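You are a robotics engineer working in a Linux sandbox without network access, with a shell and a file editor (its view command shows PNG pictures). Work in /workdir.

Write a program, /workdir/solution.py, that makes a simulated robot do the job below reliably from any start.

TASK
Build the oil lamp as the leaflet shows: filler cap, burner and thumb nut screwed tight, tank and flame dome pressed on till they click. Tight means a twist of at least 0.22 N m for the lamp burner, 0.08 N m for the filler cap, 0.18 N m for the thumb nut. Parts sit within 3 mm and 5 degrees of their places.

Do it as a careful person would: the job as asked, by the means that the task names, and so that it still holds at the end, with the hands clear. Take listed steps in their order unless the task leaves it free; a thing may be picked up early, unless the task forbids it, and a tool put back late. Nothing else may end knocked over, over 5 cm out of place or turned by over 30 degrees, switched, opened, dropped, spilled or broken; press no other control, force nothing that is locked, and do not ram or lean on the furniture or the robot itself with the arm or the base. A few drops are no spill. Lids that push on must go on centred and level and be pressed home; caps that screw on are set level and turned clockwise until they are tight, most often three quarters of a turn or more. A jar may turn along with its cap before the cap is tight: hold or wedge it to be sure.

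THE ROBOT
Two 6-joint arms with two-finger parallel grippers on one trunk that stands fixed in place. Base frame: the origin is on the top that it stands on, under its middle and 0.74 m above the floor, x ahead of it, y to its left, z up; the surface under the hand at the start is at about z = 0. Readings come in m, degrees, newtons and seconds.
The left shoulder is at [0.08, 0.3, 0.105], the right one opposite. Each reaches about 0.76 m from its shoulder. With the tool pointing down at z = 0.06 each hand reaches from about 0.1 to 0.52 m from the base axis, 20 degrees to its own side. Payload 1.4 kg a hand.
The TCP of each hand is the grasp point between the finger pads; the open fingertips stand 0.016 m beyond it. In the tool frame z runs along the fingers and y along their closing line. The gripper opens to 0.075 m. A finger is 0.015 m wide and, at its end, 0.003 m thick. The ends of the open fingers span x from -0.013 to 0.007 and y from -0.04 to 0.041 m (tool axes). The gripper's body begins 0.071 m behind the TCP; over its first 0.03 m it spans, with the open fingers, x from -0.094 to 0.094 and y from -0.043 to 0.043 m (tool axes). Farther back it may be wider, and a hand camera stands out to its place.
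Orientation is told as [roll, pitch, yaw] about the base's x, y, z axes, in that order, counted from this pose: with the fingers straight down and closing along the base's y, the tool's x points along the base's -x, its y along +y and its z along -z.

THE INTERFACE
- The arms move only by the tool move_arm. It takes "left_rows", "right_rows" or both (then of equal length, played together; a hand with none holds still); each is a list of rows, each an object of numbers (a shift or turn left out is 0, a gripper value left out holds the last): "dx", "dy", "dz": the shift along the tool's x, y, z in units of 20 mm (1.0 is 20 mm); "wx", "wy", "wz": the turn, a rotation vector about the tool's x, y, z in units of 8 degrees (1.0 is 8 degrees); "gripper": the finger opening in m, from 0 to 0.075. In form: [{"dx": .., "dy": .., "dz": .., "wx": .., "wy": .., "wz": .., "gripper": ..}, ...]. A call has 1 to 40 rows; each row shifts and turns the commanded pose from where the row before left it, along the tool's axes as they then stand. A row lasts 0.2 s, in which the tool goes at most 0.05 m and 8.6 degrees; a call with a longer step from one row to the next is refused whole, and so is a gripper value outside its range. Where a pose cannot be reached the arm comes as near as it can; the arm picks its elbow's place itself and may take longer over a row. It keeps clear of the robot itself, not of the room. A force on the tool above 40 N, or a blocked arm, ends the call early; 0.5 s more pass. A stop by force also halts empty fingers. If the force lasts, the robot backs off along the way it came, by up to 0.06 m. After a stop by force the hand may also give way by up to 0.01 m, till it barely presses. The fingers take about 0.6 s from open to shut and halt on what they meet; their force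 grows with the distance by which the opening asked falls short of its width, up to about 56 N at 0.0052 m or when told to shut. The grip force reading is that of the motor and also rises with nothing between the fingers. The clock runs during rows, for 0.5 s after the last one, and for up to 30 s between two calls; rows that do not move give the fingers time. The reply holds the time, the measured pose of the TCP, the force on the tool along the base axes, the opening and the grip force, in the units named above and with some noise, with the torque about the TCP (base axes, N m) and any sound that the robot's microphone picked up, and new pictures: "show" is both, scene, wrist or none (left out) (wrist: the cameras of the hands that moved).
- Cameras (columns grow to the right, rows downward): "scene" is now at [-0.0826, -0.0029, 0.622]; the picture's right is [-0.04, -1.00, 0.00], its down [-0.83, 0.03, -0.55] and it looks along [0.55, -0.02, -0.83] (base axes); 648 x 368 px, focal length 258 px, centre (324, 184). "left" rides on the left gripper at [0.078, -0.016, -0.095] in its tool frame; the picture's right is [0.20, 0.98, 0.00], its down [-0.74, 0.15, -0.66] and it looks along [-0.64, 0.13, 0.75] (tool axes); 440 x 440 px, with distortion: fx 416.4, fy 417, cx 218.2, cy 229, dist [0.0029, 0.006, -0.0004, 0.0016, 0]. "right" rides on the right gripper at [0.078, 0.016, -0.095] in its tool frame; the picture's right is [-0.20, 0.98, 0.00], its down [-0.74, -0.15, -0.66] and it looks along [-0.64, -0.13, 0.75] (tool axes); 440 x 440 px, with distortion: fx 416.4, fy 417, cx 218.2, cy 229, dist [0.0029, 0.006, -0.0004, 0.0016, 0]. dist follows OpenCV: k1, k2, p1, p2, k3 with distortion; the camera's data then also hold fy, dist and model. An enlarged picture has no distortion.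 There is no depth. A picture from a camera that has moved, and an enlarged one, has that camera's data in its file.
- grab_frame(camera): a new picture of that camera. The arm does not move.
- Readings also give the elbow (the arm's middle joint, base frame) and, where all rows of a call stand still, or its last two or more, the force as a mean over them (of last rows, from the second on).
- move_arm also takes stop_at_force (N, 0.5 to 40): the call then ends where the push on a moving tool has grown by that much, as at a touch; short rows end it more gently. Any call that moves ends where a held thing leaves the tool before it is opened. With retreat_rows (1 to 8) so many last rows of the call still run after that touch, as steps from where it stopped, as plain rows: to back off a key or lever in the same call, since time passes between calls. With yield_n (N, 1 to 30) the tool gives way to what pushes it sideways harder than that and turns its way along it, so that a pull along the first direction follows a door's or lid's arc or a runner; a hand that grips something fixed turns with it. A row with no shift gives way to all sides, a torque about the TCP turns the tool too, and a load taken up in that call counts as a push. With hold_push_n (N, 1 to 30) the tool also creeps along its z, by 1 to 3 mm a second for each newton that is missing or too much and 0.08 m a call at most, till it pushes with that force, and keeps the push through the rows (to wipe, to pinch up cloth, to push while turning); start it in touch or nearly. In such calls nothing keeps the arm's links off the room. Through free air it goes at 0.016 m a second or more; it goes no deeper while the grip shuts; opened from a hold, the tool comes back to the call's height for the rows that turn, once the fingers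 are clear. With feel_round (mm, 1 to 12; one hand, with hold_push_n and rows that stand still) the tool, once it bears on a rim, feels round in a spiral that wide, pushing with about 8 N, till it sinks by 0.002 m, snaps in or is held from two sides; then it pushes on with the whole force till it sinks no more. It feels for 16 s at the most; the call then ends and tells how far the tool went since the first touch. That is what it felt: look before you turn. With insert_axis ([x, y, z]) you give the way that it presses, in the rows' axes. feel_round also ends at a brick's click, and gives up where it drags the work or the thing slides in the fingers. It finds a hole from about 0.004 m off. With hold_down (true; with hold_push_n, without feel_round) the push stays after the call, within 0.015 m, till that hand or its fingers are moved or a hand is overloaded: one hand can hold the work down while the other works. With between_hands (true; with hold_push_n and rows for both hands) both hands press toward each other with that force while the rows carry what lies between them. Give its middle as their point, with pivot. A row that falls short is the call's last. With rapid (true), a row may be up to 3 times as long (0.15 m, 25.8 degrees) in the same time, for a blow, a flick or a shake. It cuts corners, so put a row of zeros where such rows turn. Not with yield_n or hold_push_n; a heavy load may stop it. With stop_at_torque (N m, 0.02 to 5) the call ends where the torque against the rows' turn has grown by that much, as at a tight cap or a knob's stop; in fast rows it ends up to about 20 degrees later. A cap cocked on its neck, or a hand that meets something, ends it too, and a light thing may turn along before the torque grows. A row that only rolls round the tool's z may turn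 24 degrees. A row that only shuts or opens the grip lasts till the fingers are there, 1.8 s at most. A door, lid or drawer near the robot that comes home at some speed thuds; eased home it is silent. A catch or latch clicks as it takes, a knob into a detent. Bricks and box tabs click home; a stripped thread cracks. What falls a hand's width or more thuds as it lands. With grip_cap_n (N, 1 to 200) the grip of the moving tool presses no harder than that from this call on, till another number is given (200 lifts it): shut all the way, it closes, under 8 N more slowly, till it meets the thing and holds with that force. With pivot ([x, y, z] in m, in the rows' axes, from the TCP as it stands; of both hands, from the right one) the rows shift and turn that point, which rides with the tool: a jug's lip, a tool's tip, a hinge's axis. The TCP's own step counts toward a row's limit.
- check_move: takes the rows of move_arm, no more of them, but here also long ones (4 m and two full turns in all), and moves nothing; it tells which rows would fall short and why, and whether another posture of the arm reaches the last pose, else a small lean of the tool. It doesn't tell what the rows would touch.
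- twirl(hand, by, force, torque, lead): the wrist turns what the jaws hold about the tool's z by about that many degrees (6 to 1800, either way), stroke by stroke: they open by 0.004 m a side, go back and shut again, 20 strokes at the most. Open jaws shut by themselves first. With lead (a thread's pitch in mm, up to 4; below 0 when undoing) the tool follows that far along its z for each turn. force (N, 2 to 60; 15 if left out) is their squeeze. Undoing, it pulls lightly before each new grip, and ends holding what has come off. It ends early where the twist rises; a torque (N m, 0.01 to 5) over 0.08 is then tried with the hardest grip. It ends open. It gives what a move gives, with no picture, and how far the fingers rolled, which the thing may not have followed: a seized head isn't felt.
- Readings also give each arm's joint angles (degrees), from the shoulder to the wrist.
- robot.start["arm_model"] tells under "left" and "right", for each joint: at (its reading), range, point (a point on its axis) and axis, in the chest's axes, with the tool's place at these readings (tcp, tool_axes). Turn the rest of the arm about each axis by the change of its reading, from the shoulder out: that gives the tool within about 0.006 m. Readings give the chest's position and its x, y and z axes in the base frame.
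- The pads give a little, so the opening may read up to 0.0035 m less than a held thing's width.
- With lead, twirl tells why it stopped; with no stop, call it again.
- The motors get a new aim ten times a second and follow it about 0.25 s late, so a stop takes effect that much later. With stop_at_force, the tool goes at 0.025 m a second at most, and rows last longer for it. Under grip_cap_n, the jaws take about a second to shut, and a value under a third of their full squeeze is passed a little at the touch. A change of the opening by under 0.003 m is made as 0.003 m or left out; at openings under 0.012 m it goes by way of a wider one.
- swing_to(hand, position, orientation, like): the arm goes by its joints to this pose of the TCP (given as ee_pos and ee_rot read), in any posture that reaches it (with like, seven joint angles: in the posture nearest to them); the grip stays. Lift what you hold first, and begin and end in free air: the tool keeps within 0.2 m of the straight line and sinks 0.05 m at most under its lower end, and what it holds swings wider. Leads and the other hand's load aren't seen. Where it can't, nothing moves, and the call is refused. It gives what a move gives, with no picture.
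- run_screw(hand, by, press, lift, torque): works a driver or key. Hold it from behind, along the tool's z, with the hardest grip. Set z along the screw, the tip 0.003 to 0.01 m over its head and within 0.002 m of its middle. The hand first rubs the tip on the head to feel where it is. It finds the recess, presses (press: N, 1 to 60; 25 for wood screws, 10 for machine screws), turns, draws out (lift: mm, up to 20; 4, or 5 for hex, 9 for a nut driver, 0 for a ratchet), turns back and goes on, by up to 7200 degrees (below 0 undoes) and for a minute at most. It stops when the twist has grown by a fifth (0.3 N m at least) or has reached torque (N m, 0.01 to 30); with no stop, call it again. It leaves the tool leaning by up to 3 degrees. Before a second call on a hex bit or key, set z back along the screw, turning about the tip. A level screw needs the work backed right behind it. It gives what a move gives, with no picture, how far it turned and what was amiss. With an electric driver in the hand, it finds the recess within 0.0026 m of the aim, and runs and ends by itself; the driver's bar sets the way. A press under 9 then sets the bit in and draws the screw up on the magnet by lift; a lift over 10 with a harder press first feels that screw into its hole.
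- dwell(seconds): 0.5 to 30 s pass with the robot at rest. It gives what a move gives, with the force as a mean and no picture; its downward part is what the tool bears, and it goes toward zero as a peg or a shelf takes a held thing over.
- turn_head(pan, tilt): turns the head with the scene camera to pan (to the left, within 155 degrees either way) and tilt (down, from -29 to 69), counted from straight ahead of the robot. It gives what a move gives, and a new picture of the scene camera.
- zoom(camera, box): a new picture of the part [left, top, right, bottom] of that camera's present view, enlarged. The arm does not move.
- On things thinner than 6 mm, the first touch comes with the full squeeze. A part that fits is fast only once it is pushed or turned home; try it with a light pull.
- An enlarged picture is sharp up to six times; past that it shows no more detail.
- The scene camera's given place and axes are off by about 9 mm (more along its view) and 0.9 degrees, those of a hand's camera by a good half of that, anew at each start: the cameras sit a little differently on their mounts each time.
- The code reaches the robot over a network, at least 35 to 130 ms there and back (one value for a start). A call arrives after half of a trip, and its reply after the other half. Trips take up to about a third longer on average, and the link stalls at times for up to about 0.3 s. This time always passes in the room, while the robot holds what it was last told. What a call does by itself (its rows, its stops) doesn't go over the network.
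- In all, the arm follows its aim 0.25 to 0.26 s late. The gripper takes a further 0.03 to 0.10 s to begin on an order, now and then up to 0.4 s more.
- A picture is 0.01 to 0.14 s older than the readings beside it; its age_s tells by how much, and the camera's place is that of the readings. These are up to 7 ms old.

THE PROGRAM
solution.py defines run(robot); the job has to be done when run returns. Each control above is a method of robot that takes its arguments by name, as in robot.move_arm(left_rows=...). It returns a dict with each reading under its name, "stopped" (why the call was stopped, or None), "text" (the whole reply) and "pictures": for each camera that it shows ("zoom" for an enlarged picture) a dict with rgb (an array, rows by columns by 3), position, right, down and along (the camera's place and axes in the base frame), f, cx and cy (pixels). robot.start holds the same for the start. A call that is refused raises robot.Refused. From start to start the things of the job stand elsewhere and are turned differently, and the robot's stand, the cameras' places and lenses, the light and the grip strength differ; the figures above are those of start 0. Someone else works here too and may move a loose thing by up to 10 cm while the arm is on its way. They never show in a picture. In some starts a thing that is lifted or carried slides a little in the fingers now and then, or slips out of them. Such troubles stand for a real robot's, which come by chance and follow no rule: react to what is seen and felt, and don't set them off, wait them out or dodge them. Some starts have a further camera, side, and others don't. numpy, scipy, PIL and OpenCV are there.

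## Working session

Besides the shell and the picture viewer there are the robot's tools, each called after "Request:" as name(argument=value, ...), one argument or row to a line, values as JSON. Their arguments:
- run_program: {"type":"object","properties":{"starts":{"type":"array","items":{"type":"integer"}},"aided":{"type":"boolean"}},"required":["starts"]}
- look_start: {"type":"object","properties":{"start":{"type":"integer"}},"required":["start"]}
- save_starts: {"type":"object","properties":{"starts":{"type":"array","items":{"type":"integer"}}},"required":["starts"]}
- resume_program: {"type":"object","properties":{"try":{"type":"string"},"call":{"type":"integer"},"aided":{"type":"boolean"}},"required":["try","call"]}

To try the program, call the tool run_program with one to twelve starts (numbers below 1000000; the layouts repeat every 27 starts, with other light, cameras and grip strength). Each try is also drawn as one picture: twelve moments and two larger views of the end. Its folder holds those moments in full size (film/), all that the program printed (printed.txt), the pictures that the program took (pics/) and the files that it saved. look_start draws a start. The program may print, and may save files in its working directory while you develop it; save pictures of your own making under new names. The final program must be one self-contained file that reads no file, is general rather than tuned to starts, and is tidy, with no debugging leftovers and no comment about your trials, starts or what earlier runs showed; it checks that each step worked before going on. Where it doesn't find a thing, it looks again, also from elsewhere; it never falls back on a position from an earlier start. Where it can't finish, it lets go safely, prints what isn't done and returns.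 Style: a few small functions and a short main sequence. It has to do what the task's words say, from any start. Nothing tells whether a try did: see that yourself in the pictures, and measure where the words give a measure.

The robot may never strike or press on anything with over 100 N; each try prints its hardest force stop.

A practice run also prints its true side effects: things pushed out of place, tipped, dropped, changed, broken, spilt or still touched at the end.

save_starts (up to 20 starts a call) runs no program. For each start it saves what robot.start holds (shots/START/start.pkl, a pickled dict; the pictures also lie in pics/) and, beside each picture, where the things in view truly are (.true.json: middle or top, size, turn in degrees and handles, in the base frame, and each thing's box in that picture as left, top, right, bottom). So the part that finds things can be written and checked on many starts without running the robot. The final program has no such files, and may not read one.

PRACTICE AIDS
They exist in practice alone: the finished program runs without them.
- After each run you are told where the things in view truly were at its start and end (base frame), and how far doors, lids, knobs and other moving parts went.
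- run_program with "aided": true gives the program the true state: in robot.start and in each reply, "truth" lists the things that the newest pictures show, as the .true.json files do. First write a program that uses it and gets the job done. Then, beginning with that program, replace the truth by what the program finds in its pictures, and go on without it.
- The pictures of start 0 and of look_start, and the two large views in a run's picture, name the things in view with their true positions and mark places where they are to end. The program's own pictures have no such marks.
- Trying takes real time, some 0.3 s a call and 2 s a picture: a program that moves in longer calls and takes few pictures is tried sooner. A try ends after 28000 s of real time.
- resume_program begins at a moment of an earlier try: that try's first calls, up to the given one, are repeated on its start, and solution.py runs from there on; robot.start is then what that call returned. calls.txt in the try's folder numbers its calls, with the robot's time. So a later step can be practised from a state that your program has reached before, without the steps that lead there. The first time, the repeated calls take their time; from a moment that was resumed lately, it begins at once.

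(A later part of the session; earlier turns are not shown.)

```bash
cd /workdir; cat src/e_shop.py
```

```text
from d_arm import *


# ---------------------------------------------------------------- looking

UPRIGHT, LYING, INVERTED = (0, 0), (90, 0), (180, 0)
RESTS = {  # tilt and roll of the ways in which a part may lie, the usual one first
    **dict.fromkeys(("cap", "collar", "dome", "nut"), (UPRIGHT, LYING, INVERTED)),
    **dict.fromkeys(("leaflet", "stand", "rack", "tank", "washer"), (UPRIGHT,)),
    "burner": (UPRIGHT, LYING, (118, 0)), "wick": (LYING,), "chimney": (UPRIGHT, (80, 0), (99, 0)),
    "reflector": ((52, 0), (90, 46.6), (90, -46.6), LYING, (-90, 0)),
}
ANGULAR = ("leaflet", "stand", "tank", "rack", "reflector")
HOLDERS = {"wick": corners([0], [0], [8]), "washer": corners(range(40, 101, 4), range(-20, 21, 4), (9, 18)),
           "reflector": corners([-80], [25], [69])}
SLIDES = [doubt(0.3, 0.3, 0.2, 0.2), np.r_[np.radians([2, 10, 2]), 0.005, 0.0005, 0.005]]
LOOKOUTS = np.array([(0.32, 0.05, 0), (0.36, 0.28, 0), (0.2, 0.15, 0), (0.45, 0.1, 0), (0.45, 0.52, 0), (0.2, 0.5, 0),
                     (0.3, -0.1, 0), (0.58, 0.3, 0)])
LEAST_FIT = {"glass": 0.25, "black": 0.3}
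LEAST_MERIT = {"glass": 0.2, "mirror": 0.42}


def grid(step, xs=(-0.04, 0.9), ys=(-0.8, 0.8)):
    return corners(np.arange(*xs, step), np.arange(*ys, step), [0])


def resting(thing, rest, yaw):
    """The thing's pose when it lies on the origin in that way."""
    T = turn(2, yaw) @ turn(0, -rest[0]) @ turn(2, rest[1])
    x, y, _ = carry(T, thing.mesh.centre) * (rest != UPRIGHT)
    return shift(-x, -y, -carry(T, thing.mesh.points)[:, 2].min()) @ T


def poses_of(thing, rest):
    yaws = range(0, 360, 10) if thing.name in ANGULAR else range(0, 360, 15) if rest[0] % 180 else [0]
    return [resting(thing, rest, yaw) for yaw in yaws]


def doubt_lying(thing, T):
    """How far off a guess of a thing that lies on something may be."""
    if thing.name == "wick" and lean(T) < 20:
        return doubt(2, 0, 8, 0.7)
    if thing.name in ("reflector", "washer") or lean(T) % 180 > 1 or T[2, 3] > 0.005:
        return doubt_leaning(thing, T)
    return doubt(0.1, 6 * (thing.name in ANGULAR), 8, 0.2)


def doubt_leaning(thing, T):
    """The same for a thing that may lean on an edge."""
    return doubt(7, 7, 8, 7 if thing.name == "washer" else 4)


class Shop:
    """The robot with its arms and cameras, and all that it has seen."""

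    def __init__(self, robot):
        self.robot, self.world = robot, World()
        self.things = {thing.name: self.world.add(thing) for thing in make_things()}
        for thing in (make_trunk(), make_plates()):
            self.world.put(self.world.add(thing), np.eye(4), doubt())
        self.head, self.top = self.world.add(Thing("scene")), self.world.add(Thing("table top"))
        self.arms = [Arm(self, name) for name in SIDE]
        self.arms[0].other, self.arms[1].other = self.arms[::-1]
        self.wanted, self.troubles, self.clicked, self.allowance = None, 0, False, 0.0
        self.grasps, self.last_seen = [], {}

    def call(self, control, **arguments):
        reply = getattr(self.robot, control)(**arguments)
        for arm in self.arms:
            arm.read(reply)
        self.clicked |= bool(re.search(r"heard:.*(snap|click)", reply["text"]))
        return reply

    def zoom(self, camera, low, high):
        box = [int(round(v)) for v in (*low, *high)]
        return self.robot.zoom(camera=camera.lens[0], box=box)["pictures"]["zoom"]

    def close_up(self, camera, point, radius):
        """An enlarged picture of what lies within the radius round a point."""
        _, f, centre, size = camera.lens
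        at = carry(inverse(self.world.pose(camera)), point)
        half = size / size.min() * np.clip(f * radius / max(at[2], 0.02), size.min() / 10, size.min() / 2 - 1)
        middle = np.clip(at[:2] / max(at[2], 0.02) * f + centre, half, size - half)
        self.world.age(camera)
        return Picture(camera, self.zoom(camera, middle - half, middle + half))

    def overview(self, pan, tilt):
        """The head's whole view, pieced together from enlarged pictures."""
        data = self.call("turn_head", pan=pan, tilt=tilt)["pictures"]["scene"]
        self.head.lens = _, f, centre, size = lens_of("scene", data)
        self.world.put(self.head, camera_pose(data), doubt(0.9, 0.9, 8, 8))
        f, centre, whole = 2.8 * f, 2.8 * centre, np.zeros((*(2.8 * size[::-1]).astype(int), 3), np.float32)
        for corner in itertools.product((0, 0.32, 0.64), repeat=2):
            (x0, y0), (x1, y1) = np.int32(size * corner), np.int32(size * np.add(corner, 0.36))
            tile = self.zoom(self.head, (x0, y0), (x1, y1))
            gain = np.mean(data["rgb"][y0:y1, x0:x1], axis=(0, 1)) / np.mean(tile["rgb"], axis=(0, 1))
            k = f / tile["f"]
            M = np.array([[k, 0, centre[0] - k * tile["cx"]], [0, k, centre[1] - k * tile["cy"]]])
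            cv2.warpAffine(np.float32(tile["rgb"] * gain), M, whole.shape[1::-1], whole, borderMode=cv2.BORDER_TRANSPARENT)
        return Picture(self.head, {"rgb": whole, "f": f, "cx": centre[0], "cy": centre[1]})

    def fit(self, picture, thing, wanted=False):
        """Fits a thing; one in a hand may have slid and a wanted one may have been nudged, if enough shows to tell."""
        loose = thing.parent if thing.mounted and thing.name == "tank" else thing
        holder = next((arm for arm in self.arms if arm.load is loose), None)
        if holder:
            doubts = SLIDES if thing.colour != "glass" or picture.camera is holder.camera else SLIDES[:1]
        elif wanted and loose.parent is None and thing.name != "rack":
            doubts = [doubt(), 0.6 * doubt_lying(loose, self.world.pose(loose))]
        else:
            doubts = [doubt()]
        if len(doubts) > 1 and self.world.showing(picture, thing)[1] < 0.25:
            doubts = doubts[:1]
        quality = self.world.refit(picture, thing, LEAST_FIT.get(thing.colour, 0.38), loose, doubts, self.possible)
        if quality and thing.parent is None:
            self.ground(thing)
        return quality

    def possible(self, thing):
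        """No part sinks deeper onto the lamp than its seat."""
        if thing.name not in STEPS or thing.mounted or self.host_of(thing) not in self.lamp():
            return True
        x, y, z = (inverse(self.seat_of(thing)) @ self.world.pose(thing))[:3, 3]
        return np.hypot(x, y) > 8 * MM or z > -4 * MM

    def ground(self, thing):
        """A loose thing neither sinks into what it lies on nor hovers over it."""
        points = carry(self.world.pose(thing), thing.mesh.points)
        lowest = points[points[:, 2].argmin()]
        levels = self.floors(lowest * (1, 1, 0) + 0.006 * corners((-1, 1), (-1, 1), [0]), thing)[:, 2]
        if np.ptp(levels) < MM and -0.012 < lowest[2] - levels[0] < 0.005 * (thing.name != "reflector"):
            self.world.ground(thing, lowest, levels[0])

    def lamp(self):
        return [thing for thing in self.world.placed() if thing.in_lamp()]

    def host_of(self, part):
        return self.things[STEPS[part.name].host]

    def seat_of(self, part):
        return self.world.pose(self.host_of(part)) @ shift(*np.multiply(STEPS[part.name].seat, MM))

    def in_view(self):
        """The things whose places are known well enough to be fitted."""
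        return [thing for thing in self.things.values() if thing.known() and thing.name != "leaflet"]

    def look(self, camera, point, radius, things=()):
        """Fits these things and all others in a camera's view; tells which of them were seen."""
        picture, fingers = self.close_up(camera, point, radius), [arm.fingers for arm in self.arms if arm.camera is camera]
        order = [*fingers, *things, *(thing for thing in self.in_view() if thing not in things)]
        return [thing for thing in order if self.fit(picture, thing, thing in things)]

    # ------------------------------------------------------------ finding

    def floors(self, spots, thing):
        """The spots raised onto the stand, the tank or the rack where one of these lies under them."""
        spots = spots.copy()
        for under in (self.things[name] for name in ("stand", "rack", "tank")):
            if under.known() and thing.name not in ANGULAR[:4]:
                T, half, _ = under.blocks[0]
                T = self.world.pose(under) @ T
                inside = np.all(np.abs(carry(inverse(T), spots)[:, :2]) < half[:2], axis=1)
                spots[inside, 2] = T[2, 3] + half[2]
        return spots

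    def places(self, thing, spots):
        """Poses and spots where the thing may be, the likelier ones first, each with its doubt and its weight."""
        rack, areas, unsteady = self.things["rack"], [spots], thing.handled or thing.name == "reflector"
        if self.troubles and thing.name in STEPS and self.host_of(thing) in self.lamp():
            yield poses_of(thing, UPRIGHT), carry(self.seat_of(thing), corners([0], [0], (0, 0.005))), doubt_lying, 1
        if rack.known() and thing.name in HOLDERS:
            holder = carry(self.world.pose(rack), HOLDERS[thing.name] * MM)
            yield poses_of(thing, UPRIGHT), holder, doubt_lying, 1
            near = length(spots - holder[0]) < 0.25
            if thing.name == "reflector" and near.sum() < 0.5 * len(spots):
                areas.insert(0, spots[near])
        for area, rest in itertools.product(areas, RESTS[thing.name]):
            yield poses_of(thing, rest), area, doubt_lying, 1 if rest == RESTS[thing.name][0] else 0.85 if unsteady else 0.6
        for rest in RESTS[thing.name] if thing.handled else ():
            if rest[0] % 180 == 0 and thing.name != "washer":
                yield poses_of(thing, rest), spots, doubt_leaning, 0.8

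    def find(self, picture, thing, around=None):
        """Searches the picture for a thing: all over the table till it is plainly found, or round a point in every pose."""
        step, best, thing.local = 0.007 if thing.name in ANGULAR else 0.004, (0, None), None
        spots, least = self.floors(grid(step), thing), LEAST_MERIT.get(thing.colour, 0.3)
        if around is not None:
            spots = spots[length((spots - around)[:, :2]) < 0.16]
        others = Obstacles(self.world, [other for other in self.in_view() if other.parent is None and other.name != "rack"])
        searched = picture.unprinted() if thing.name == "leaflet" else picture
        tries = 20 if thing.name in ("leaflet", "rack", "reflector") else 8
        for poses, spots, doubt_of, weight in self.places(thing, spots):
            found = self.world.search(searched, thing, poses, spots, step, doubt_of, tries)
            found = [(weight * merit, T) for merit, T in found
                     if np.mean(others.gaps(carry(T, thing.mesh.samples(100)))[1:].min(0, initial=1) < -3 * MM) < 0.08]
            best = max([best, *found], key=lambda result: result[0])
            if best[0] > 1.3 * least and around is None:
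                break
        if best[0] > least:
            self.world.put(thing, best[1], doubt_lying(thing, best[1]))
            if thing.name != "leaflet":  # its shape is too loosely known to correct the camera by
                self.world.fit(picture, thing, 0.2)
                self.ground(thing)
            self.world.explain(picture, thing)
        return thing.known()

    def lose(self, thing):
        """Gives up a thing's place, but notes where to look for it."""
        T = self.world.pose(thing)
        self.last_seen[thing], thing.local = T[:3, 3] * (1, 1, 0), None
        return T

    def missing(self):
        return [thing for thing in self.things.values() if thing.local is None]

    def measure_top(self, picture):
        """Finds the table's edges, and keeps the arms from going past the far three."""
        T = self.world.pose(self.things["rack"])
        spots = carry(T, grid(0.01, (-1.2, 1.2), (-1.2, 0.6)))
        at = carry(inverse(self.world.pose(self.head)), spots)
        table = cv2.erode(picture.likeness("table"), np.ones((7, 7), np.uint8))
        on = carry(inverse(T), spots[(picture.read(table, picture.pixels(at)) > 0.5) & (at[:, 2] > 0.2)]) / MM
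        (left, front, _), (right, back, _) = np.percentile(on, (0.1, 99.9), axis=0)
        self.top.blocks = [block(xs, ys, (-100, 1500)) for xs, ys in (
            ((left - 500, left - 100), (front + 300, back)), ((right + 10, right + 500), (front, back)),
            ((left, right), (back + 10, back + 500)))]
        self.top.edges = np.array([(left, front), (right, back)]) * MM
        self.world.put(self.top, np.eye(4), doubt(), self.things["rack"])

    def viewpoints(self, room, point, distances, hidden=(), worth=lambda way: 0):
        """Postures from which a hand's camera has a good view of the point, each with its merit and the arm."""
        arm, sight = room.arm, Obstacles(self.world, [thing for thing in self.world.placed() if thing not in hidden])
        eye, ray = arm.camera.local[:3, 3], unit(arm.camera.local[:3, 2] + (0.12, 0, 0.1))
        outward, views = heading(point - base_of(arm.name)), []
        for rolls in ((0,), (-30, 30), (-60, 60), (-90, 90)):
            for yaw, tilt, roll, distance in itertools.product(range(-135, 136, 15), range(-30, 51, 10), rolls, distances):
                T = turn(2, outward + yaw) @ turn(1, -tilt) @ DOWN @ nudged(np.eye(4), np.r_[np.radians(roll) * ray, 0, 0, 0])
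                way = T[:3, :3] @ ray
                T[:3, 3] = point - distance * way - T[:3, :3] @ eye
                ease = room.ease(T, scale=2)
                if ease > 5:
                    line = point - np.arange(0.04, distance, 0.015)[:, None] * way
                    clear = min(sight.gaps(line)[1:].min(), (cdist(line, room.others[:, :3]) - room.others[:, 3]).min())
                    merit = ease + min(clear, 0.025) / 0.002 + worth(way) - abs(roll) / 30
                    views.append((merit + RANDOM.normal(0, 0.3 + min(self.troubles, 2)), arm, joints_for(arm.name, T)))
            if len(views) > 80:
                break
        return views

    def turn_to(self, viewpoints, alone=True):
        """Takes an arm to the best viewpoint to which there is a way, and tells which arm."""
        failed = []
        for _, arm, q in sorted(viewpoints, key=lambda viewpoint: -viewpoint[0]):
            if len(failed) < 8 and all(length((q - other) * LEVERS) > 0.15 for other in failed):
                self.park(*[arm.other] * alone)
                path = arm.route(q, 0.03, 80 + 40 * len(failed))
                if path:
                    arm.go_along(path)
                    return arm
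                failed.append(q)

    def park(self, *arms):
        for arm in arms:
            if length((arm.joints() - PARKED) * LEVERS) > 0.05:
                arm.travel(PARKED)

    def review(self, picture, around=None, doubtful=()):
        """Confirms the loose things that a picture should show and searches it for the others; gives those that are gone."""
        lost = {}
        for thing in self.in_view():
            if thing.known() and thing.parent is None and thing.name != "rack" and self.shows(picture, thing):
                if thing in doubtful or not self.fit(picture, thing, True):
                    lost[thing] = self.lose(thing)
        self.explain(picture)
        for thing in self.missing():
            self.find(picture, thing, lost[thing][:3, 3] if thing in lost and around is not None else around)
        return {thing: T for thing, T in lost.items() if not thing.known()}

    def survey(self, pan=0, tilt=55):
        """Clears the head's view of the table and reviews that."""
        self.park(*self.arms)
        picture = self.overview(pan, tilt)
        self.take_bearings(picture)
        self.review(picture)
        if not self.top.known() and self.things["rack"].known():
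            self.measure_top(picture)

    def peer(self, arm, point, doubtful=()):
        """Reviews a hand's whole view, and the head's if something is gone; tells whether it gave bearings."""
        picture = self.close_up(arm.camera, point, 1.0)
        agreed = self.take_bearings(picture)
        gone = self.review(picture, point, doubtful)
        for thing, T in gone.items():
            self.world.put(thing, T, doubt_lying(thing, T))
        if gone:
            self.survey()
        return agreed

    def face(self, thing):
        """Takes a hand's camera to look at a thing from the side, and tells which arm's."""
        T = self.world.pose(thing)
        middle, views = carry(T, thing.mesh.centre), []
        hidden = [thing, *(other for other in self.things.values() if other.mounted and thing.in_lamp())]
        for arm in self.arms:
            def worth(way):
                _, behind, above = -way @ T[:3, :3]
                angle = min(behind + 0.3, 0) + 0.5 * above if thing.name == "reflector" else -abs(way[2] + 0.7)
                return 10 * angle - 15 * length(middle - base_of(arm.name))

            views += self.viewpoints(Room(arm, but=[arm.other]), middle, (0.24, 0.3, 0.36), hidden, worth)
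        return self.turn_to(views)

    def inspect(self, thing):
        """Looks at a loose thing and its neighbours; if in doubt it is found afresh."""
        arm, T = self.face(thing), self.world.pose(thing)
        if arm:
            self.peer(arm, carry(T, thing.mesh.centre), [thing] if self.troubles or lean(T) > 15 else [])

    def shows(self, picture, thing):
        """Whether much of the thing would show in the picture, and large enough."""
        near = picture.camera is self.head or length(self.world.seen_from(picture.camera, thing)[:3, 3]) < 0.45
        return near and self.world.showing(picture, thing)[1] > 0.5

    def take_bearings(self, picture):
        """Fits the things in a hand's view, starting from the one that most others agree with."""
        world, things = self.world, self.in_view()
        saved = world.x, world.P
        results = [(0.55, *saved)]
        for first in things:
            if self.fit(picture, first):
                results.append((sum(self.fit(picture, thing) for thing in things if thing is not first), world.x, world.P))
            world.x, world.P = saved
        agreement, world.x, world.P = max(results, key=lambda result: result[0])
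        return agreement > 0.55

    def scan(self, arm, needed=0):
        """Looks over the table with a hand till nothing is missing and so many views have given bearings."""
        points = [self.last_seen[thing] for thing in self.missing() if thing in self.last_seen]
        for point in [*points, *LOOKOUTS * (1, -SIDE[arm.name], 0)]:
            if needed > 0 or self.missing():
                if self.turn_to(self.viewpoints(Room(arm), point, (0.32, 0.38, 0.44), worth=lambda way: -8 * way[2])):
                    needed -= self.peer(arm, point)
        self.park(arm)

    def explain(self, picture):
        for thing in self.world.placed():
            if thing.mesh:
                self.world.explain(picture, thing)

    def get_ready(self):
        """Measures each hand's camera against its fingers, clears the view and looks round."""
        for arm in self.arms:
            for gap in (0.02, OPEN):
                arm.grip(gap)
                self.look(arm.camera, arm.pose()[:3, 3], 1.0)
            arm.rise()
        for pan, tilt in ((0, 55), (-20, 48), (20, 48)):
            if self.missing():
                self.survey(pan, tilt)
        for arm in self.arms:
            self.scan(arm, 3)
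```

```bash
cd /workdir; cat src/c_vision.py
```

```text
from b_things import *


# ---------------------------------------------------------------- pictures

class Picture:
    """A picture without distortion from the camera that the Thing `camera` stands for."""

    def __init__(self, camera, data):
        self.camera, self.f, self.centre = camera, float(data["f"]), np.array([data["cx"], data["cy"]], float)
        self.rgb = cv2.GaussianBlur(np.asarray(data["rgb"], np.float32), (0, 0), 0.8)
        self.size = np.array(self.rgb.shape[1::-1])
        grey = self.rgb.mean(2, keepdims=True)
        vivid = 2 * self.rgb - 1.3 * grey
        scale = 0.5 / (cv2.GaussianBlur(grey, (0, 0), 2.5)[..., None] + 40)
        self.slopes = [cv2.Sobel(vivid, -1, *way, ksize=1) * scale for way in ((1, 0), (0, 1))]
        self.faint = 0.012 + 2 * np.median(np.hypot(*map(length, self.slopes)))
        self.maps = {}

    def pixels(self, points):
        return points[..., :2] / np.maximum(points[..., 2:], 1e-3) * self.f + self.centre

    def holds(self, uv, border=2):
        return np.all((uv >= border) & (uv < self.size - border), axis=-1)

    def read(self, image, uv):
        """The image's values at an array of pixel places."""
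        flat = uv.reshape(-1, 2).astype(np.float32)
        rows = np.resize(flat, (len(flat) // 1024 + 1, 1024, 2))
        values = cv2.remap(image, rows, None, cv2.INTER_LINEAR).reshape(-1, *image.shape[2:])
        return values[:len(flat)].reshape(uv.shape[:-1] + image.shape[2:])

    def steps(self, uv, normals, reach):
        """Edges met within reach along each normal: their offsets and strengths (0 to 1)."""
        offsets = np.arange(-reach, reach + 1.0)
        along = normals[:, ::-1] * (1, -1)
        lines = uv[:, None] + offsets[:, None] * normals[:, None]
        gx, gy = (sum(self.read(g, lines + k * along[:, None]) for k in (-2, 0, 2)) / 3 for g in self.slopes)
        nx, ny = normals.T[..., None, None]
        size, askew = length(gx * nx + gy * ny), length(gx * ny - gy * nx)
        before, here, after = size[:, :-2], size[:, 1:-1], size[:, 2:]
        strength = np.maximum(here - 1.5 * askew[:, 1:-1], 0) * ((here > before) & (here >= after))
        fraction = 0.5 * (after - before) / np.maximum(2 * here - before - after, 1e-9)
        return offsets[1:-1] + np.clip(fraction, -0.5, 0.5), strength ** 2 / (strength ** 2 + self.faint ** 2)

    def grain(self, blur):
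        """The direction of the edges near each pixel, as cosine and sine of its double."""
        if blur not in self.maps:
            gx, gy = self.slopes
            xx, yy, xy = (np.sum(a * b, axis=2) for a, b in ((gx, gx), (gy, gy), (gx, gy)))
            pair = np.dstack([xx - yy, 2 * xy]) / (xx + yy + self.faint ** 2)[..., None]
            self.maps[blur] = cv2.GaussianBlur(pair, (0, 0), blur) * np.hypot(1, 0.7 * blur)
        return self.maps[blur]

    def erase(self, uv):
        """Wipes out the edges at these pixels, so that no other thing is matched to them."""
        keep = np.ones(self.rgb.shape[:2], np.float32)
        keep[uv[:, 1].astype(int), uv[:, 0].astype(int)] = 0
        keep = cv2.erode(keep, np.ones((5, 5), np.uint8))[..., None]
        self.slopes, self.maps = [slopes * keep for slopes in self.slopes], {"tints": self.tints()}

    def unprinted(self):
        """A copy without thin dark lines, in which a printed sheet shows little but its outline."""
        rgb = cv2.morphologyEx(self.rgb, cv2.MORPH_CLOSE, np.ones((int(self.f / 60),) * 2, np.uint8))
        return Picture(self.camera, {"rgb": rgb, "f": self.f, "cx": self.centre[0], "cy": self.centre[1]})

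    def tints(self):
        """Red against green, green against blue and brightness, all relative to the table's."""
        if "tints" not in self.maps:
            r, g, b = np.log(self.rgb + 8).transpose(2, 0, 1)
            tints = np.dstack([r - g, g - b, (r + g + b) / 3])
            table = (tints[..., 0] > tints[..., 1] + 0.11) & (tints[..., 1] < -0.04) & (self.rgb.mean(2) > 55)
            if table.mean() > 0.1 or self.camera.table is None:
                self.camera.table = np.median(tints[table], axis=0) if table.any() else TABLE_TINT
            self.maps["tints"] = tints - self.camera.table.astype(np.float32)
        return self.maps["tints"]

    def likeness(self, colour):
        """How well each pixel suits a colour (0 to 1); a mirror may show any."""
        if colour == "mirror":
            return 1 - 0.4 * self.likeness("table")
        if colour not in self.maps:
            low, high = np.array(COLOURS[colour], np.float32).T
            beyond = np.maximum(np.maximum(low - self.tints(), self.tints() - high), 0) / np.float32([0.04, 0.04, 0.15])
            self.maps[colour] = np.exp(-0.5 * np.sum(beyond ** 2, axis=2))
        return self.maps[colour]


# ---------------------------------------------------------------- what is known

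JOINT_OFFSETS = np.radians([1.2, 0.7, 0.7, 2.2, 1.0, 2.5])
JOINT_GIVE = np.radians([0, 0.035, 0.05, 0.55, 0.7, 0])
JOINT_SLACK = np.radians([0.06, 0.06, 0.06, 0.1, 0.1, 0.1])
EDGE_BIAS = 0.15 * MM  # a thing may look this much stouter or slimmer, which makes its size a poor gauge of depth


def doubt(tilt=0.0, yaw=0.0, across=0.0, up=0.0):
    """Standard deviations of a pose, from degrees and mm."""
    return np.r_[np.radians([tilt, tilt, yaw]), np.array([across, across, up]) * MM]


def skew(v):
    return np.array([[0, -v[2], v[1]], [v[2], 0, -v[0]], [-v[1], v[0], 0]])


class World:
    """The things, and a Kalman filter over the errors of their poses and of the arms' joints."""

    def __init__(self):
        self.things = {}
        self.x = np.zeros(0)
        self.P = np.zeros((0, 0))

    def add(self, thing, size=6):
        thing.slot = slice(len(self.x), len(self.x) + size)
        self.x, self.P = np.pad(self.x, (0, size)), np.pad(self.P, (0, size))
        self.things[thing.name] = thing
        return thing

    def add_hand(self, name, q):
        hand = self.add(Thing(name), 18)
        hand.q = q
        self.forget(hand, np.r_[JOINT_OFFSETS, 0.25 * JOINT_GIVE, JOINT_SLACK])
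        self.x[hand.slot][6:12] = JOINT_GIVE
        return hand

    def forget(self, thing, sigma):
        self.x[thing.slot], self.P[thing.slot], self.P[:, thing.slot] = 0, 0, 0
        self.loosen(thing, sigma)

    def loosen(self, thing, sigma):
        """Adds doubt; what is held turns about the pads."""
        root = np.diag(sigma)
        if thing.name in STEPS and thing.parent and thing.parent.q is not None:
            root[3:, :3] = -skew(thing.local[:3, 3]) @ root[:3, :3]
        self.P[thing.slot, thing.slot] += root @ root.T

    def put(self, thing, T, sigma, parent=None):
        """The thing is at T in its parent's frame, give or take sigma."""
        thing.parent, thing.local = parent, T
        self.forget(thing, sigma)

    def hand_over(self, thing, parent, sigma):
        """The thing stays where it is and moves with another parent from now on."""
        self.put(thing, inverse(self.pose(parent)) @ self.pose(thing), sigma, parent)

    def moved(self, hand, q):
        """New readings of an arm: the farther it went, the more its slack has changed."""
        way = np.abs(q - hand.q)
        keep = np.exp(-np.minimum(way, 1) * 0.15 - way.max() / 40)
        slack = np.arange(hand.slot.stop - 6, hand.slot.stop)
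        self.x[slack] *= keep
        self.P[slack] *= keep[:, None]
        self.P[:, slack] *= keep
        self.P[slack, slack] += (1 - keep ** 2) * JOINT_SLACK ** 2
        hand.q = q

    def age(self, camera):
        """A little fresh doubt before each picture keeps the filter willing to learn."""
        self.loosen(camera, doubt(0.02, 0.02, 0.04, 0.04))
        if camera.parent:
            self.loosen(camera.parent, np.r_[0.015 * JOINT_OFFSETS, np.zeros(12)])

    def joint_errors(self, hand, q):
        offset, give, slack = self.x[hand.slot].reshape(3, 6)
        return np.degrees(offset + give * weight_torques(hand.name, q) + slack)

    def placed(self):
        return [thing for thing in self.things.values() if thing.local is not None and thing.known()]

    def pose(self, thing):
        if thing is None:
            return np.eye(4)
        if thing.q is not None:
            return tool_pose(thing.name, thing.q + self.joint_errors(thing, thing.q))
        return self.pose(thing.parent) @ nudged(thing.local, self.x[thing.slot])

    def seen_from(self, other, thing):
        return inverse(self.pose(other)) @ self.pose(thing)

    def twists(self, thing):
        """How each state turns and shifts the thing, about the base's origin."""
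        if thing is None:
            return np.zeros((6, len(self.x)))
        J = self.twists(thing.parent)
        if thing.q is not None:
            _, points, axes = chain(thing.name, thing.q + self.joint_errors(thing, thing.q))
            joints = np.vstack([axes.T, np.cross(points, axes).T])
            J[:, thing.slot] = np.hstack([joints, joints * weight_torques(thing.name, thing.q), joints])
        else:
            R = self.pose(thing.parent)[:3, :3]
            J[:, thing.slot] = np.block([[R, 0 * R], [skew(self.pose(thing)[:3, 3]) @ R, R]])
        return J

    def relative_twists(self, other, thing):
        """The same relative to another thing, in that one's frame."""
        T = inverse(self.pose(other))
        R = T[:3, :3]
        return np.block([[R, 0 * R], [skew(T[:3, 3]) @ R, R]]) @ (self.twists(thing) - self.twists(other))

    def ground(self, thing, point, height):
        """Takes it that a point of the thing lies at this height, unless its height is already sure."""
        H = np.c_[-skew(point), np.eye(3)][2] @ self.twists(thing)
        variance, noise = H @ self.P @ H, (0.7 * MM) ** 2
        if variance > noise:
            gain = self.P @ H / (variance + noise)
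            self.x, self.P = self.x + gain * (height - point[2]), self.P - np.outer(gain, H @ self.P)

    # ------------------------------------------------------------ fitting

    def arms_before(self, camera):
        """Middles (camera frame) and radii of the balls that cover the arms before a camera."""
        balls = np.vstack([arm_balls(hand.name, hand.q + self.joint_errors(hand, hand.q),
                                     hand_balls(hand.name, 0)[2 * len(FINGER_BALLS):])
                           for hand in self.things.values() if hand.q is not None and hand is not camera.parent])
        at = carry(inverse(self.pose(camera)), balls[:, :3])
        return at[at[:, 2] > 0.02], balls[at[:, 2] > 0.02, 3]

    def in_sight(self, picture, points):
        """Which points (camera frame) are in the picture with nothing known before them."""
        seen = picture.holds(picture.pixels(points), 4) & (points[:, 2] > 0.02)
        for thing in self.placed():
            if thing.mesh and thing.colour != "glass":
                seen[seen] = ~thing.mesh.hides(self.seen_from(picture.camera, thing), points[seen])
        at, radii = self.arms_before(picture.camera)
        before = length(at) < length(points)[:, None]
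        return seen & ~np.any(before & (length(np.cross(unit(points)[:, None], at)) < radii), axis=1)

    def edge_points(self, picture, thing, count=400):
        """Visible points on the thing's edges, in its own frame, with their normals in the picture."""
        T = self.seen_from(picture.camera, thing)
        points, normals = edge_points(picture, thing.mesh, T, 8 * count)
        inside = np.flatnonzero(picture.holds(picture.pixels(carry(T, points))))
        inside = inside[::len(inside) // count + 1]
        seen = inside[self.in_sight(picture, carry(T, points[inside]))]
        return points[seen], normals[seen]

    def slide(self, picture, thing):
        """Coarse match: moves the estimate across the picture to where its edges suit best."""
        points, normals = self.edge_points(picture, thing, 200)
        if len(points) < 12:
            return
        at = carry(self.seen_from(picture.camera, thing), points)
        G = self.relative_twists(picture.camera, thing)
        middle = at.mean(0)
        H = picture.f / middle[2] * np.c_[np.eye(2), -middle[:2] / middle[2]] @ np.c_[-skew(middle), np.eye(3)] @ G
        S = H @ self.P @ H.T + np.eye(2)
        reach = np.minimum(3.5 * np.sqrt(np.diag(S)), 200)
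        step = max(1.5, reach.max() / 30)
        shifts = corners(*(np.arange(-(r // step), r // step + 1) * step for r in reach), [0])[:, :2]
        gain = self.P @ H.T @ np.linalg.inv(S)
        twists = shifts @ (G @ gain).T
        uv = picture.pixels(at + np.cross(twists[:, None, :3], at) + twists[:, None, 3:])
        score = match(picture, uv, normals, round(step)) - 0.005 * np.sum(shifts @ np.linalg.inv(S) * shifts, axis=1)
        self.x = self.x + gain @ shifts[np.argmax(score)]

    def refine(self, picture, thing, prior, widths):
        """Pulls the thing's edges onto the picture's, with ever less tolerance; gives their support."""
        points, normals = self.edge_points(picture, thing)
        if len(points) < 25:
            return None
        at = carry(self.seen_from(picture.camera, thing), points)
        start = picture.pixels(at)
        noise = np.hypot(0.7, 0.2 * MM * picture.f / at[:, 2].mean())
        offsets, strengths = picture.steps(start, normals, int(3 * noise * widths[0]) + 2)
        for width in widths:
            at = carry(self.seen_from(picture.camera, thing), points)
            gaps = offsets - np.sum((picture.pixels(at) - start) * normals, axis=1)[:, None]
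            near = strengths * np.exp(-0.5 * (gaps / (noise * width)) ** 2)
            gap, support = np.take_along_axis(gaps, near.argmax(1)[:, None], 1)[:, 0], near.max(1)
            pull = picture.f / at[:, 2:] * np.c_[normals, -np.sum(normals * at[:, :2], axis=1) / at[:, 2]]
            A = np.c_[np.cross(at, pull), pull]
            weights = support / (support + 0.2) * min(1, 40 / len(points)) / (noise ** 2 * max(width, 1))
            swelling = pull @ unit(at.mean(0))
            swelling *= EDGE_BIAS * picture.f / at[:, 2].mean() / (np.median(np.abs(swelling)) + 1e-9)
            weighted = A.T * weights - np.outer(A.T @ (weights * swelling), weights * swelling) / (1 + weights @ swelling ** 2)
            G, information = self.relative_twists(picture.camera, thing), weighted @ A
            gain = self.P @ G.T @ np.linalg.inv(np.eye(6) + information @ G @ self.P @ G.T)
            self.x = prior + gain @ weighted @ (gap + A @ G @ (self.x - prior))
        return support.mean(), self.P - gain @ information @ G @ self.P

    def fit(self, picture, thing, least=0.45, wide=6.0):
        """Fits the thing to the picture and keeps the result if it is good; gives its quality."""
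        prior, middle = self.x, carry(self.seen_from(picture.camera, thing), thing.mesh.centre)
        if not picture.holds(picture.pixels(middle), -picture.f * thing.mesh.radius / max(middle[2], 0.02)):
            return 0.0
        self.slide(picture, thing)
        for widths in ([wide, wide, 0.7 * wide, 0.5 * wide], [0.5 * wide, 2, 2, 1.5], [1.5, 1, 1, 1]):
            result = self.refine(picture, thing, prior, widths)
            if result is None:
                self.x = prior
                return 0.0
        quality, P = result
        change = self.x - prior
        surprise = change @ np.linalg.pinv(self.P, 1e-10, hermitian=True) @ change
        if quality < least or surprise > 40:
            self.x = prior
            return 0.0
        self.P = (P + P.T) / 2
        return quality

    def refit(self, picture, thing, least, loose, doubts, possible):
        """Fits a thing that may have moved with the loose one by one of these doubts: the farther, the better it must fit."""
        saved, best, pose = (self.x, self.P), (0.0, self.x, self.P), self.pose(thing)
        for sigma in doubts:
            self.x, self.P = saved[0], saved[1].copy()
            self.loosen(loose, sigma)
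            quality = self.fit(picture, thing, least)
            if quality > (1.1 + 25 * apart(thing.mesh, pose, self.pose(thing))) * best[0] and possible(thing):
                best, pose = (quality, self.x, self.P), self.pose(thing)
        quality, self.x, self.P = best
        return quality

    def respin(self, picture, thing):
        """The reflector's dish looks alike at every turn: takes the turn at which the sleeve shows best, and tells how well."""
        start, sleeve, options = self.seen_from(thing.parent, thing), Mesh(*SLEEVE), []
        self.x = self.x.copy()
        self.x[thing.slot] = 0
        for angle in range(-60, 61, 5):
            thing.local = start @ DISH @ turn(2, angle) @ inverse(DISH)
            T = self.seen_from(picture.camera, thing)
            points, normals = edge_points(picture, sleeve, T, 150)
            seen = self.in_sight(picture, carry(T, points))
            suits = match(picture, picture.pixels(carry(T, points[seen])), normals[seen], 1.5) if seen.any() else 0
            options.append((np.sqrt(seen.mean()) * (suits - 0.1) - 0.02 * bool(angle) - abs(angle) / 1500, angle, thing.local))
        score, angle, thing.local = max(options, key=lambda option: option[0])
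        if angle:
            self.loosen(thing, doubt(3, 3, 1, 1))
            self.fit(picture, thing, 0.2)
        return score

    # ------------------------------------------------------------ searching

    def showing(self, picture, thing):
        """Pixels that show the thing, and which share they are of all that it turns to the camera."""
        T = self.seen_from(picture.camera, thing)
        points = carry(T, thing.mesh.samples(150, inverse(T)[:3, 3]))
        seen = self.in_sight(picture, points)
        return picture.pixels(points[seen]), seen.sum() / max(np.sum(~thing.mesh.hides(T, points)), 1)

    def colour_share(self, picture, thing):
        """How much of the thing shows with the colour that it should have."""
        uv, share = self.showing(picture, thing)
        return picture.read(picture.likeness(thing.colour), uv).mean() * min(share / 0.6, 1) if len(uv) else 0.0

    def covered(self, picture):
        """Mask of the pixels that show the arms or a known thing on which nothing lies."""
        mask = np.zeros(picture.rgb.shape[:2], np.uint8)
        for at, radius in zip(*self.arms_before(picture.camera)):
            cv2.circle(mask, picture.pixels(at).astype(int).tolist(), int(picture.f * radius * length(at) / at[2] ** 2), 1, -1)
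        for thing in self.placed():
            if thing.mesh and thing.name != "rack":
                points = carry(self.seen_from(picture.camera, thing), thing.mesh.points)
                for face in thing.mesh.faces[np.all(points[thing.mesh.faces, 2] > 0.02, axis=1)]:
                    cv2.fillConvexPoly(mask, picture.pixels(points[face]).astype(np.int32), 1)
        return cv2.dilate(mask, np.ones((7, 7), np.uint8))

    def explain(self, picture, thing):
        """Takes a known thing's edges out of the picture."""
        points = self.edge_points(picture, thing, int(8000 * thing.mesh.radius) + 300)[0]
        picture.erase(picture.pixels(carry(self.seen_from(picture.camera, thing), points)))

    def guesses(self, picture, thing, rests, spots, step):
        """Scores and poses, best first, of the thing lying in one of the rests at one of the spots."""
        view = inverse(self.pose(picture.camera))
        mesh, likeness, fresh = thing.mesh, picture.likeness(thing.colour), 1 - np.float32(0.6) * self.covered(picture)
        middles = carry(view, spots + carry(rests[0], mesh.centre))
        if not len(spots) or middles[:, 2].max() < 0.03:
            return []
        scale = picture.f / np.median(middles[middles[:, 2] > 0.03, 2])
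        nearby = cv2.blur(likeness, (int(1.2 * mesh.radius * scale) + 1,) * 2)
        spots = spots[(picture.read(nearby, picture.pixels(middles)) > 0.06) & (middles[:, 2] > 0.03)]
        cell = np.unique(spots // (0.16 * picture.f / scale), axis=0, return_inverse=True)[1].ravel()
        found = []
        for group, rest in itertools.product([spots[cell == c] for c in np.unique(cell)], rests):
            T = view @ shift(*group.mean(0)) @ rest
            eye, moves = inverse(T)[:3, 3], (group - group.mean(0))[:, None] @ view[:3, :3].T
            inside = carry(T, mesh.samples(40, eye))
            inside = inside[~mesh.hides(T, inside)]
            colour = picture.read(likeness, picture.pixels(inside + moves)).sum(1) / max(len(inside), 1)
            good = np.flatnonzero(colour > max(0.12, 0.5 * colour.max()))
            if len(good):
                points, normals = edge_points(picture, mesh, T, 120)
                seen = ~mesh.hides(T, carry(T, points))
                uv = picture.pixels(carry(T, points[seen]) + moves[good])
                score = match(picture, uv, normals[seen], int(np.ceil(0.7 * step * scale))) + 0.3 * colour[good]
                score *= picture.read(fresh, uv).mean(1)
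                found.append((score.max(), shift(*group[good[score.argmax()]]) @ rest))
        return sorted(found, key=lambda guess: -guess[0])

    def search(self, picture, thing, rests, spots, step, doubt_of, tries):
        """Tries the best guesses in turn; gives the merit and the fitted pose of each."""
        saved = self.x.copy(), self.P.copy(), thing.parent, thing.local
        tried, results, spacing = [], [], (0.12 if thing.name == "rack" else 0.3) * thing.mesh.radius
        for _, T in self.guesses(picture, thing, rests, spots, step):
            if len(tried) < tries and all(apart(thing.mesh, T, other) > spacing for other in tried):
                tried.append(T)
                self.put(thing, T, doubt_of(thing, T))
                quality = self.fit(picture, thing, 0.2)
                for _ in range(2 if quality and thing.handled else 0):
                    self.loosen(thing, doubt_of(thing, T))
                    quality = self.fit(picture, thing, quality) or quality
                if quality > 0.35 and thing.name == "reflector":
                    quality += self.respin(picture, thing)
                if quality and plausible(thing.mesh, T, self.pose(thing)):
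                    results.append((quality * (0.4 + 0.6 * self.colour_share(picture, thing)), self.pose(thing)))
                self.x, self.P, thing.parent, thing.local = saved[0].copy(), saved[1].copy(), *saved[2:]
        return sorted(results, key=lambda result: -result[0])


def apart(mesh, A, B):
    """How far the mesh's points lie apart in two poses, on average."""
    return length(carry(A, mesh.points[::7]) - carry(B, mesh.points[::7])).mean()


def plausible(mesh, guess, fitted):
    """Whether a fitted pose still rests about as the guess did."""
    sunk = carry(guess, mesh.points)[:, 2].min() - carry(fitted, mesh.points)[:, 2].min()
    return abs(sunk) < 0.011 + 0.06 * mesh.radius and length(guess[2, :3] - fitted[2, :3]) < 0.3


def edge_points(picture, mesh, T, count):
    """Points on the edges of a mesh posed at T before the camera, and their normals in the picture."""
    edges, fractions = mesh.outline(inverse(T)[:3, 3], count)
    a, b = mesh.points[mesh.edges[edges].T]
    along = unit(picture.pixels(carry(T, b)) - picture.pixels(carry(T, a)))
    return a + fractions[:, None] * (b - a), along[:, ::-1] * (1, -1)


def match(picture, uv, normals, blur):
    """How well edges with these normals suit the picture, for each set of pixel places."""
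    nx, ny = normals.T
    return np.mean(np.minimum(np.sum(picture.read(picture.grain(blur), uv) * np.c_[nx * nx - ny * ny, 2 * nx * ny],
                                     axis=-1), 0.8), axis=-1)
```

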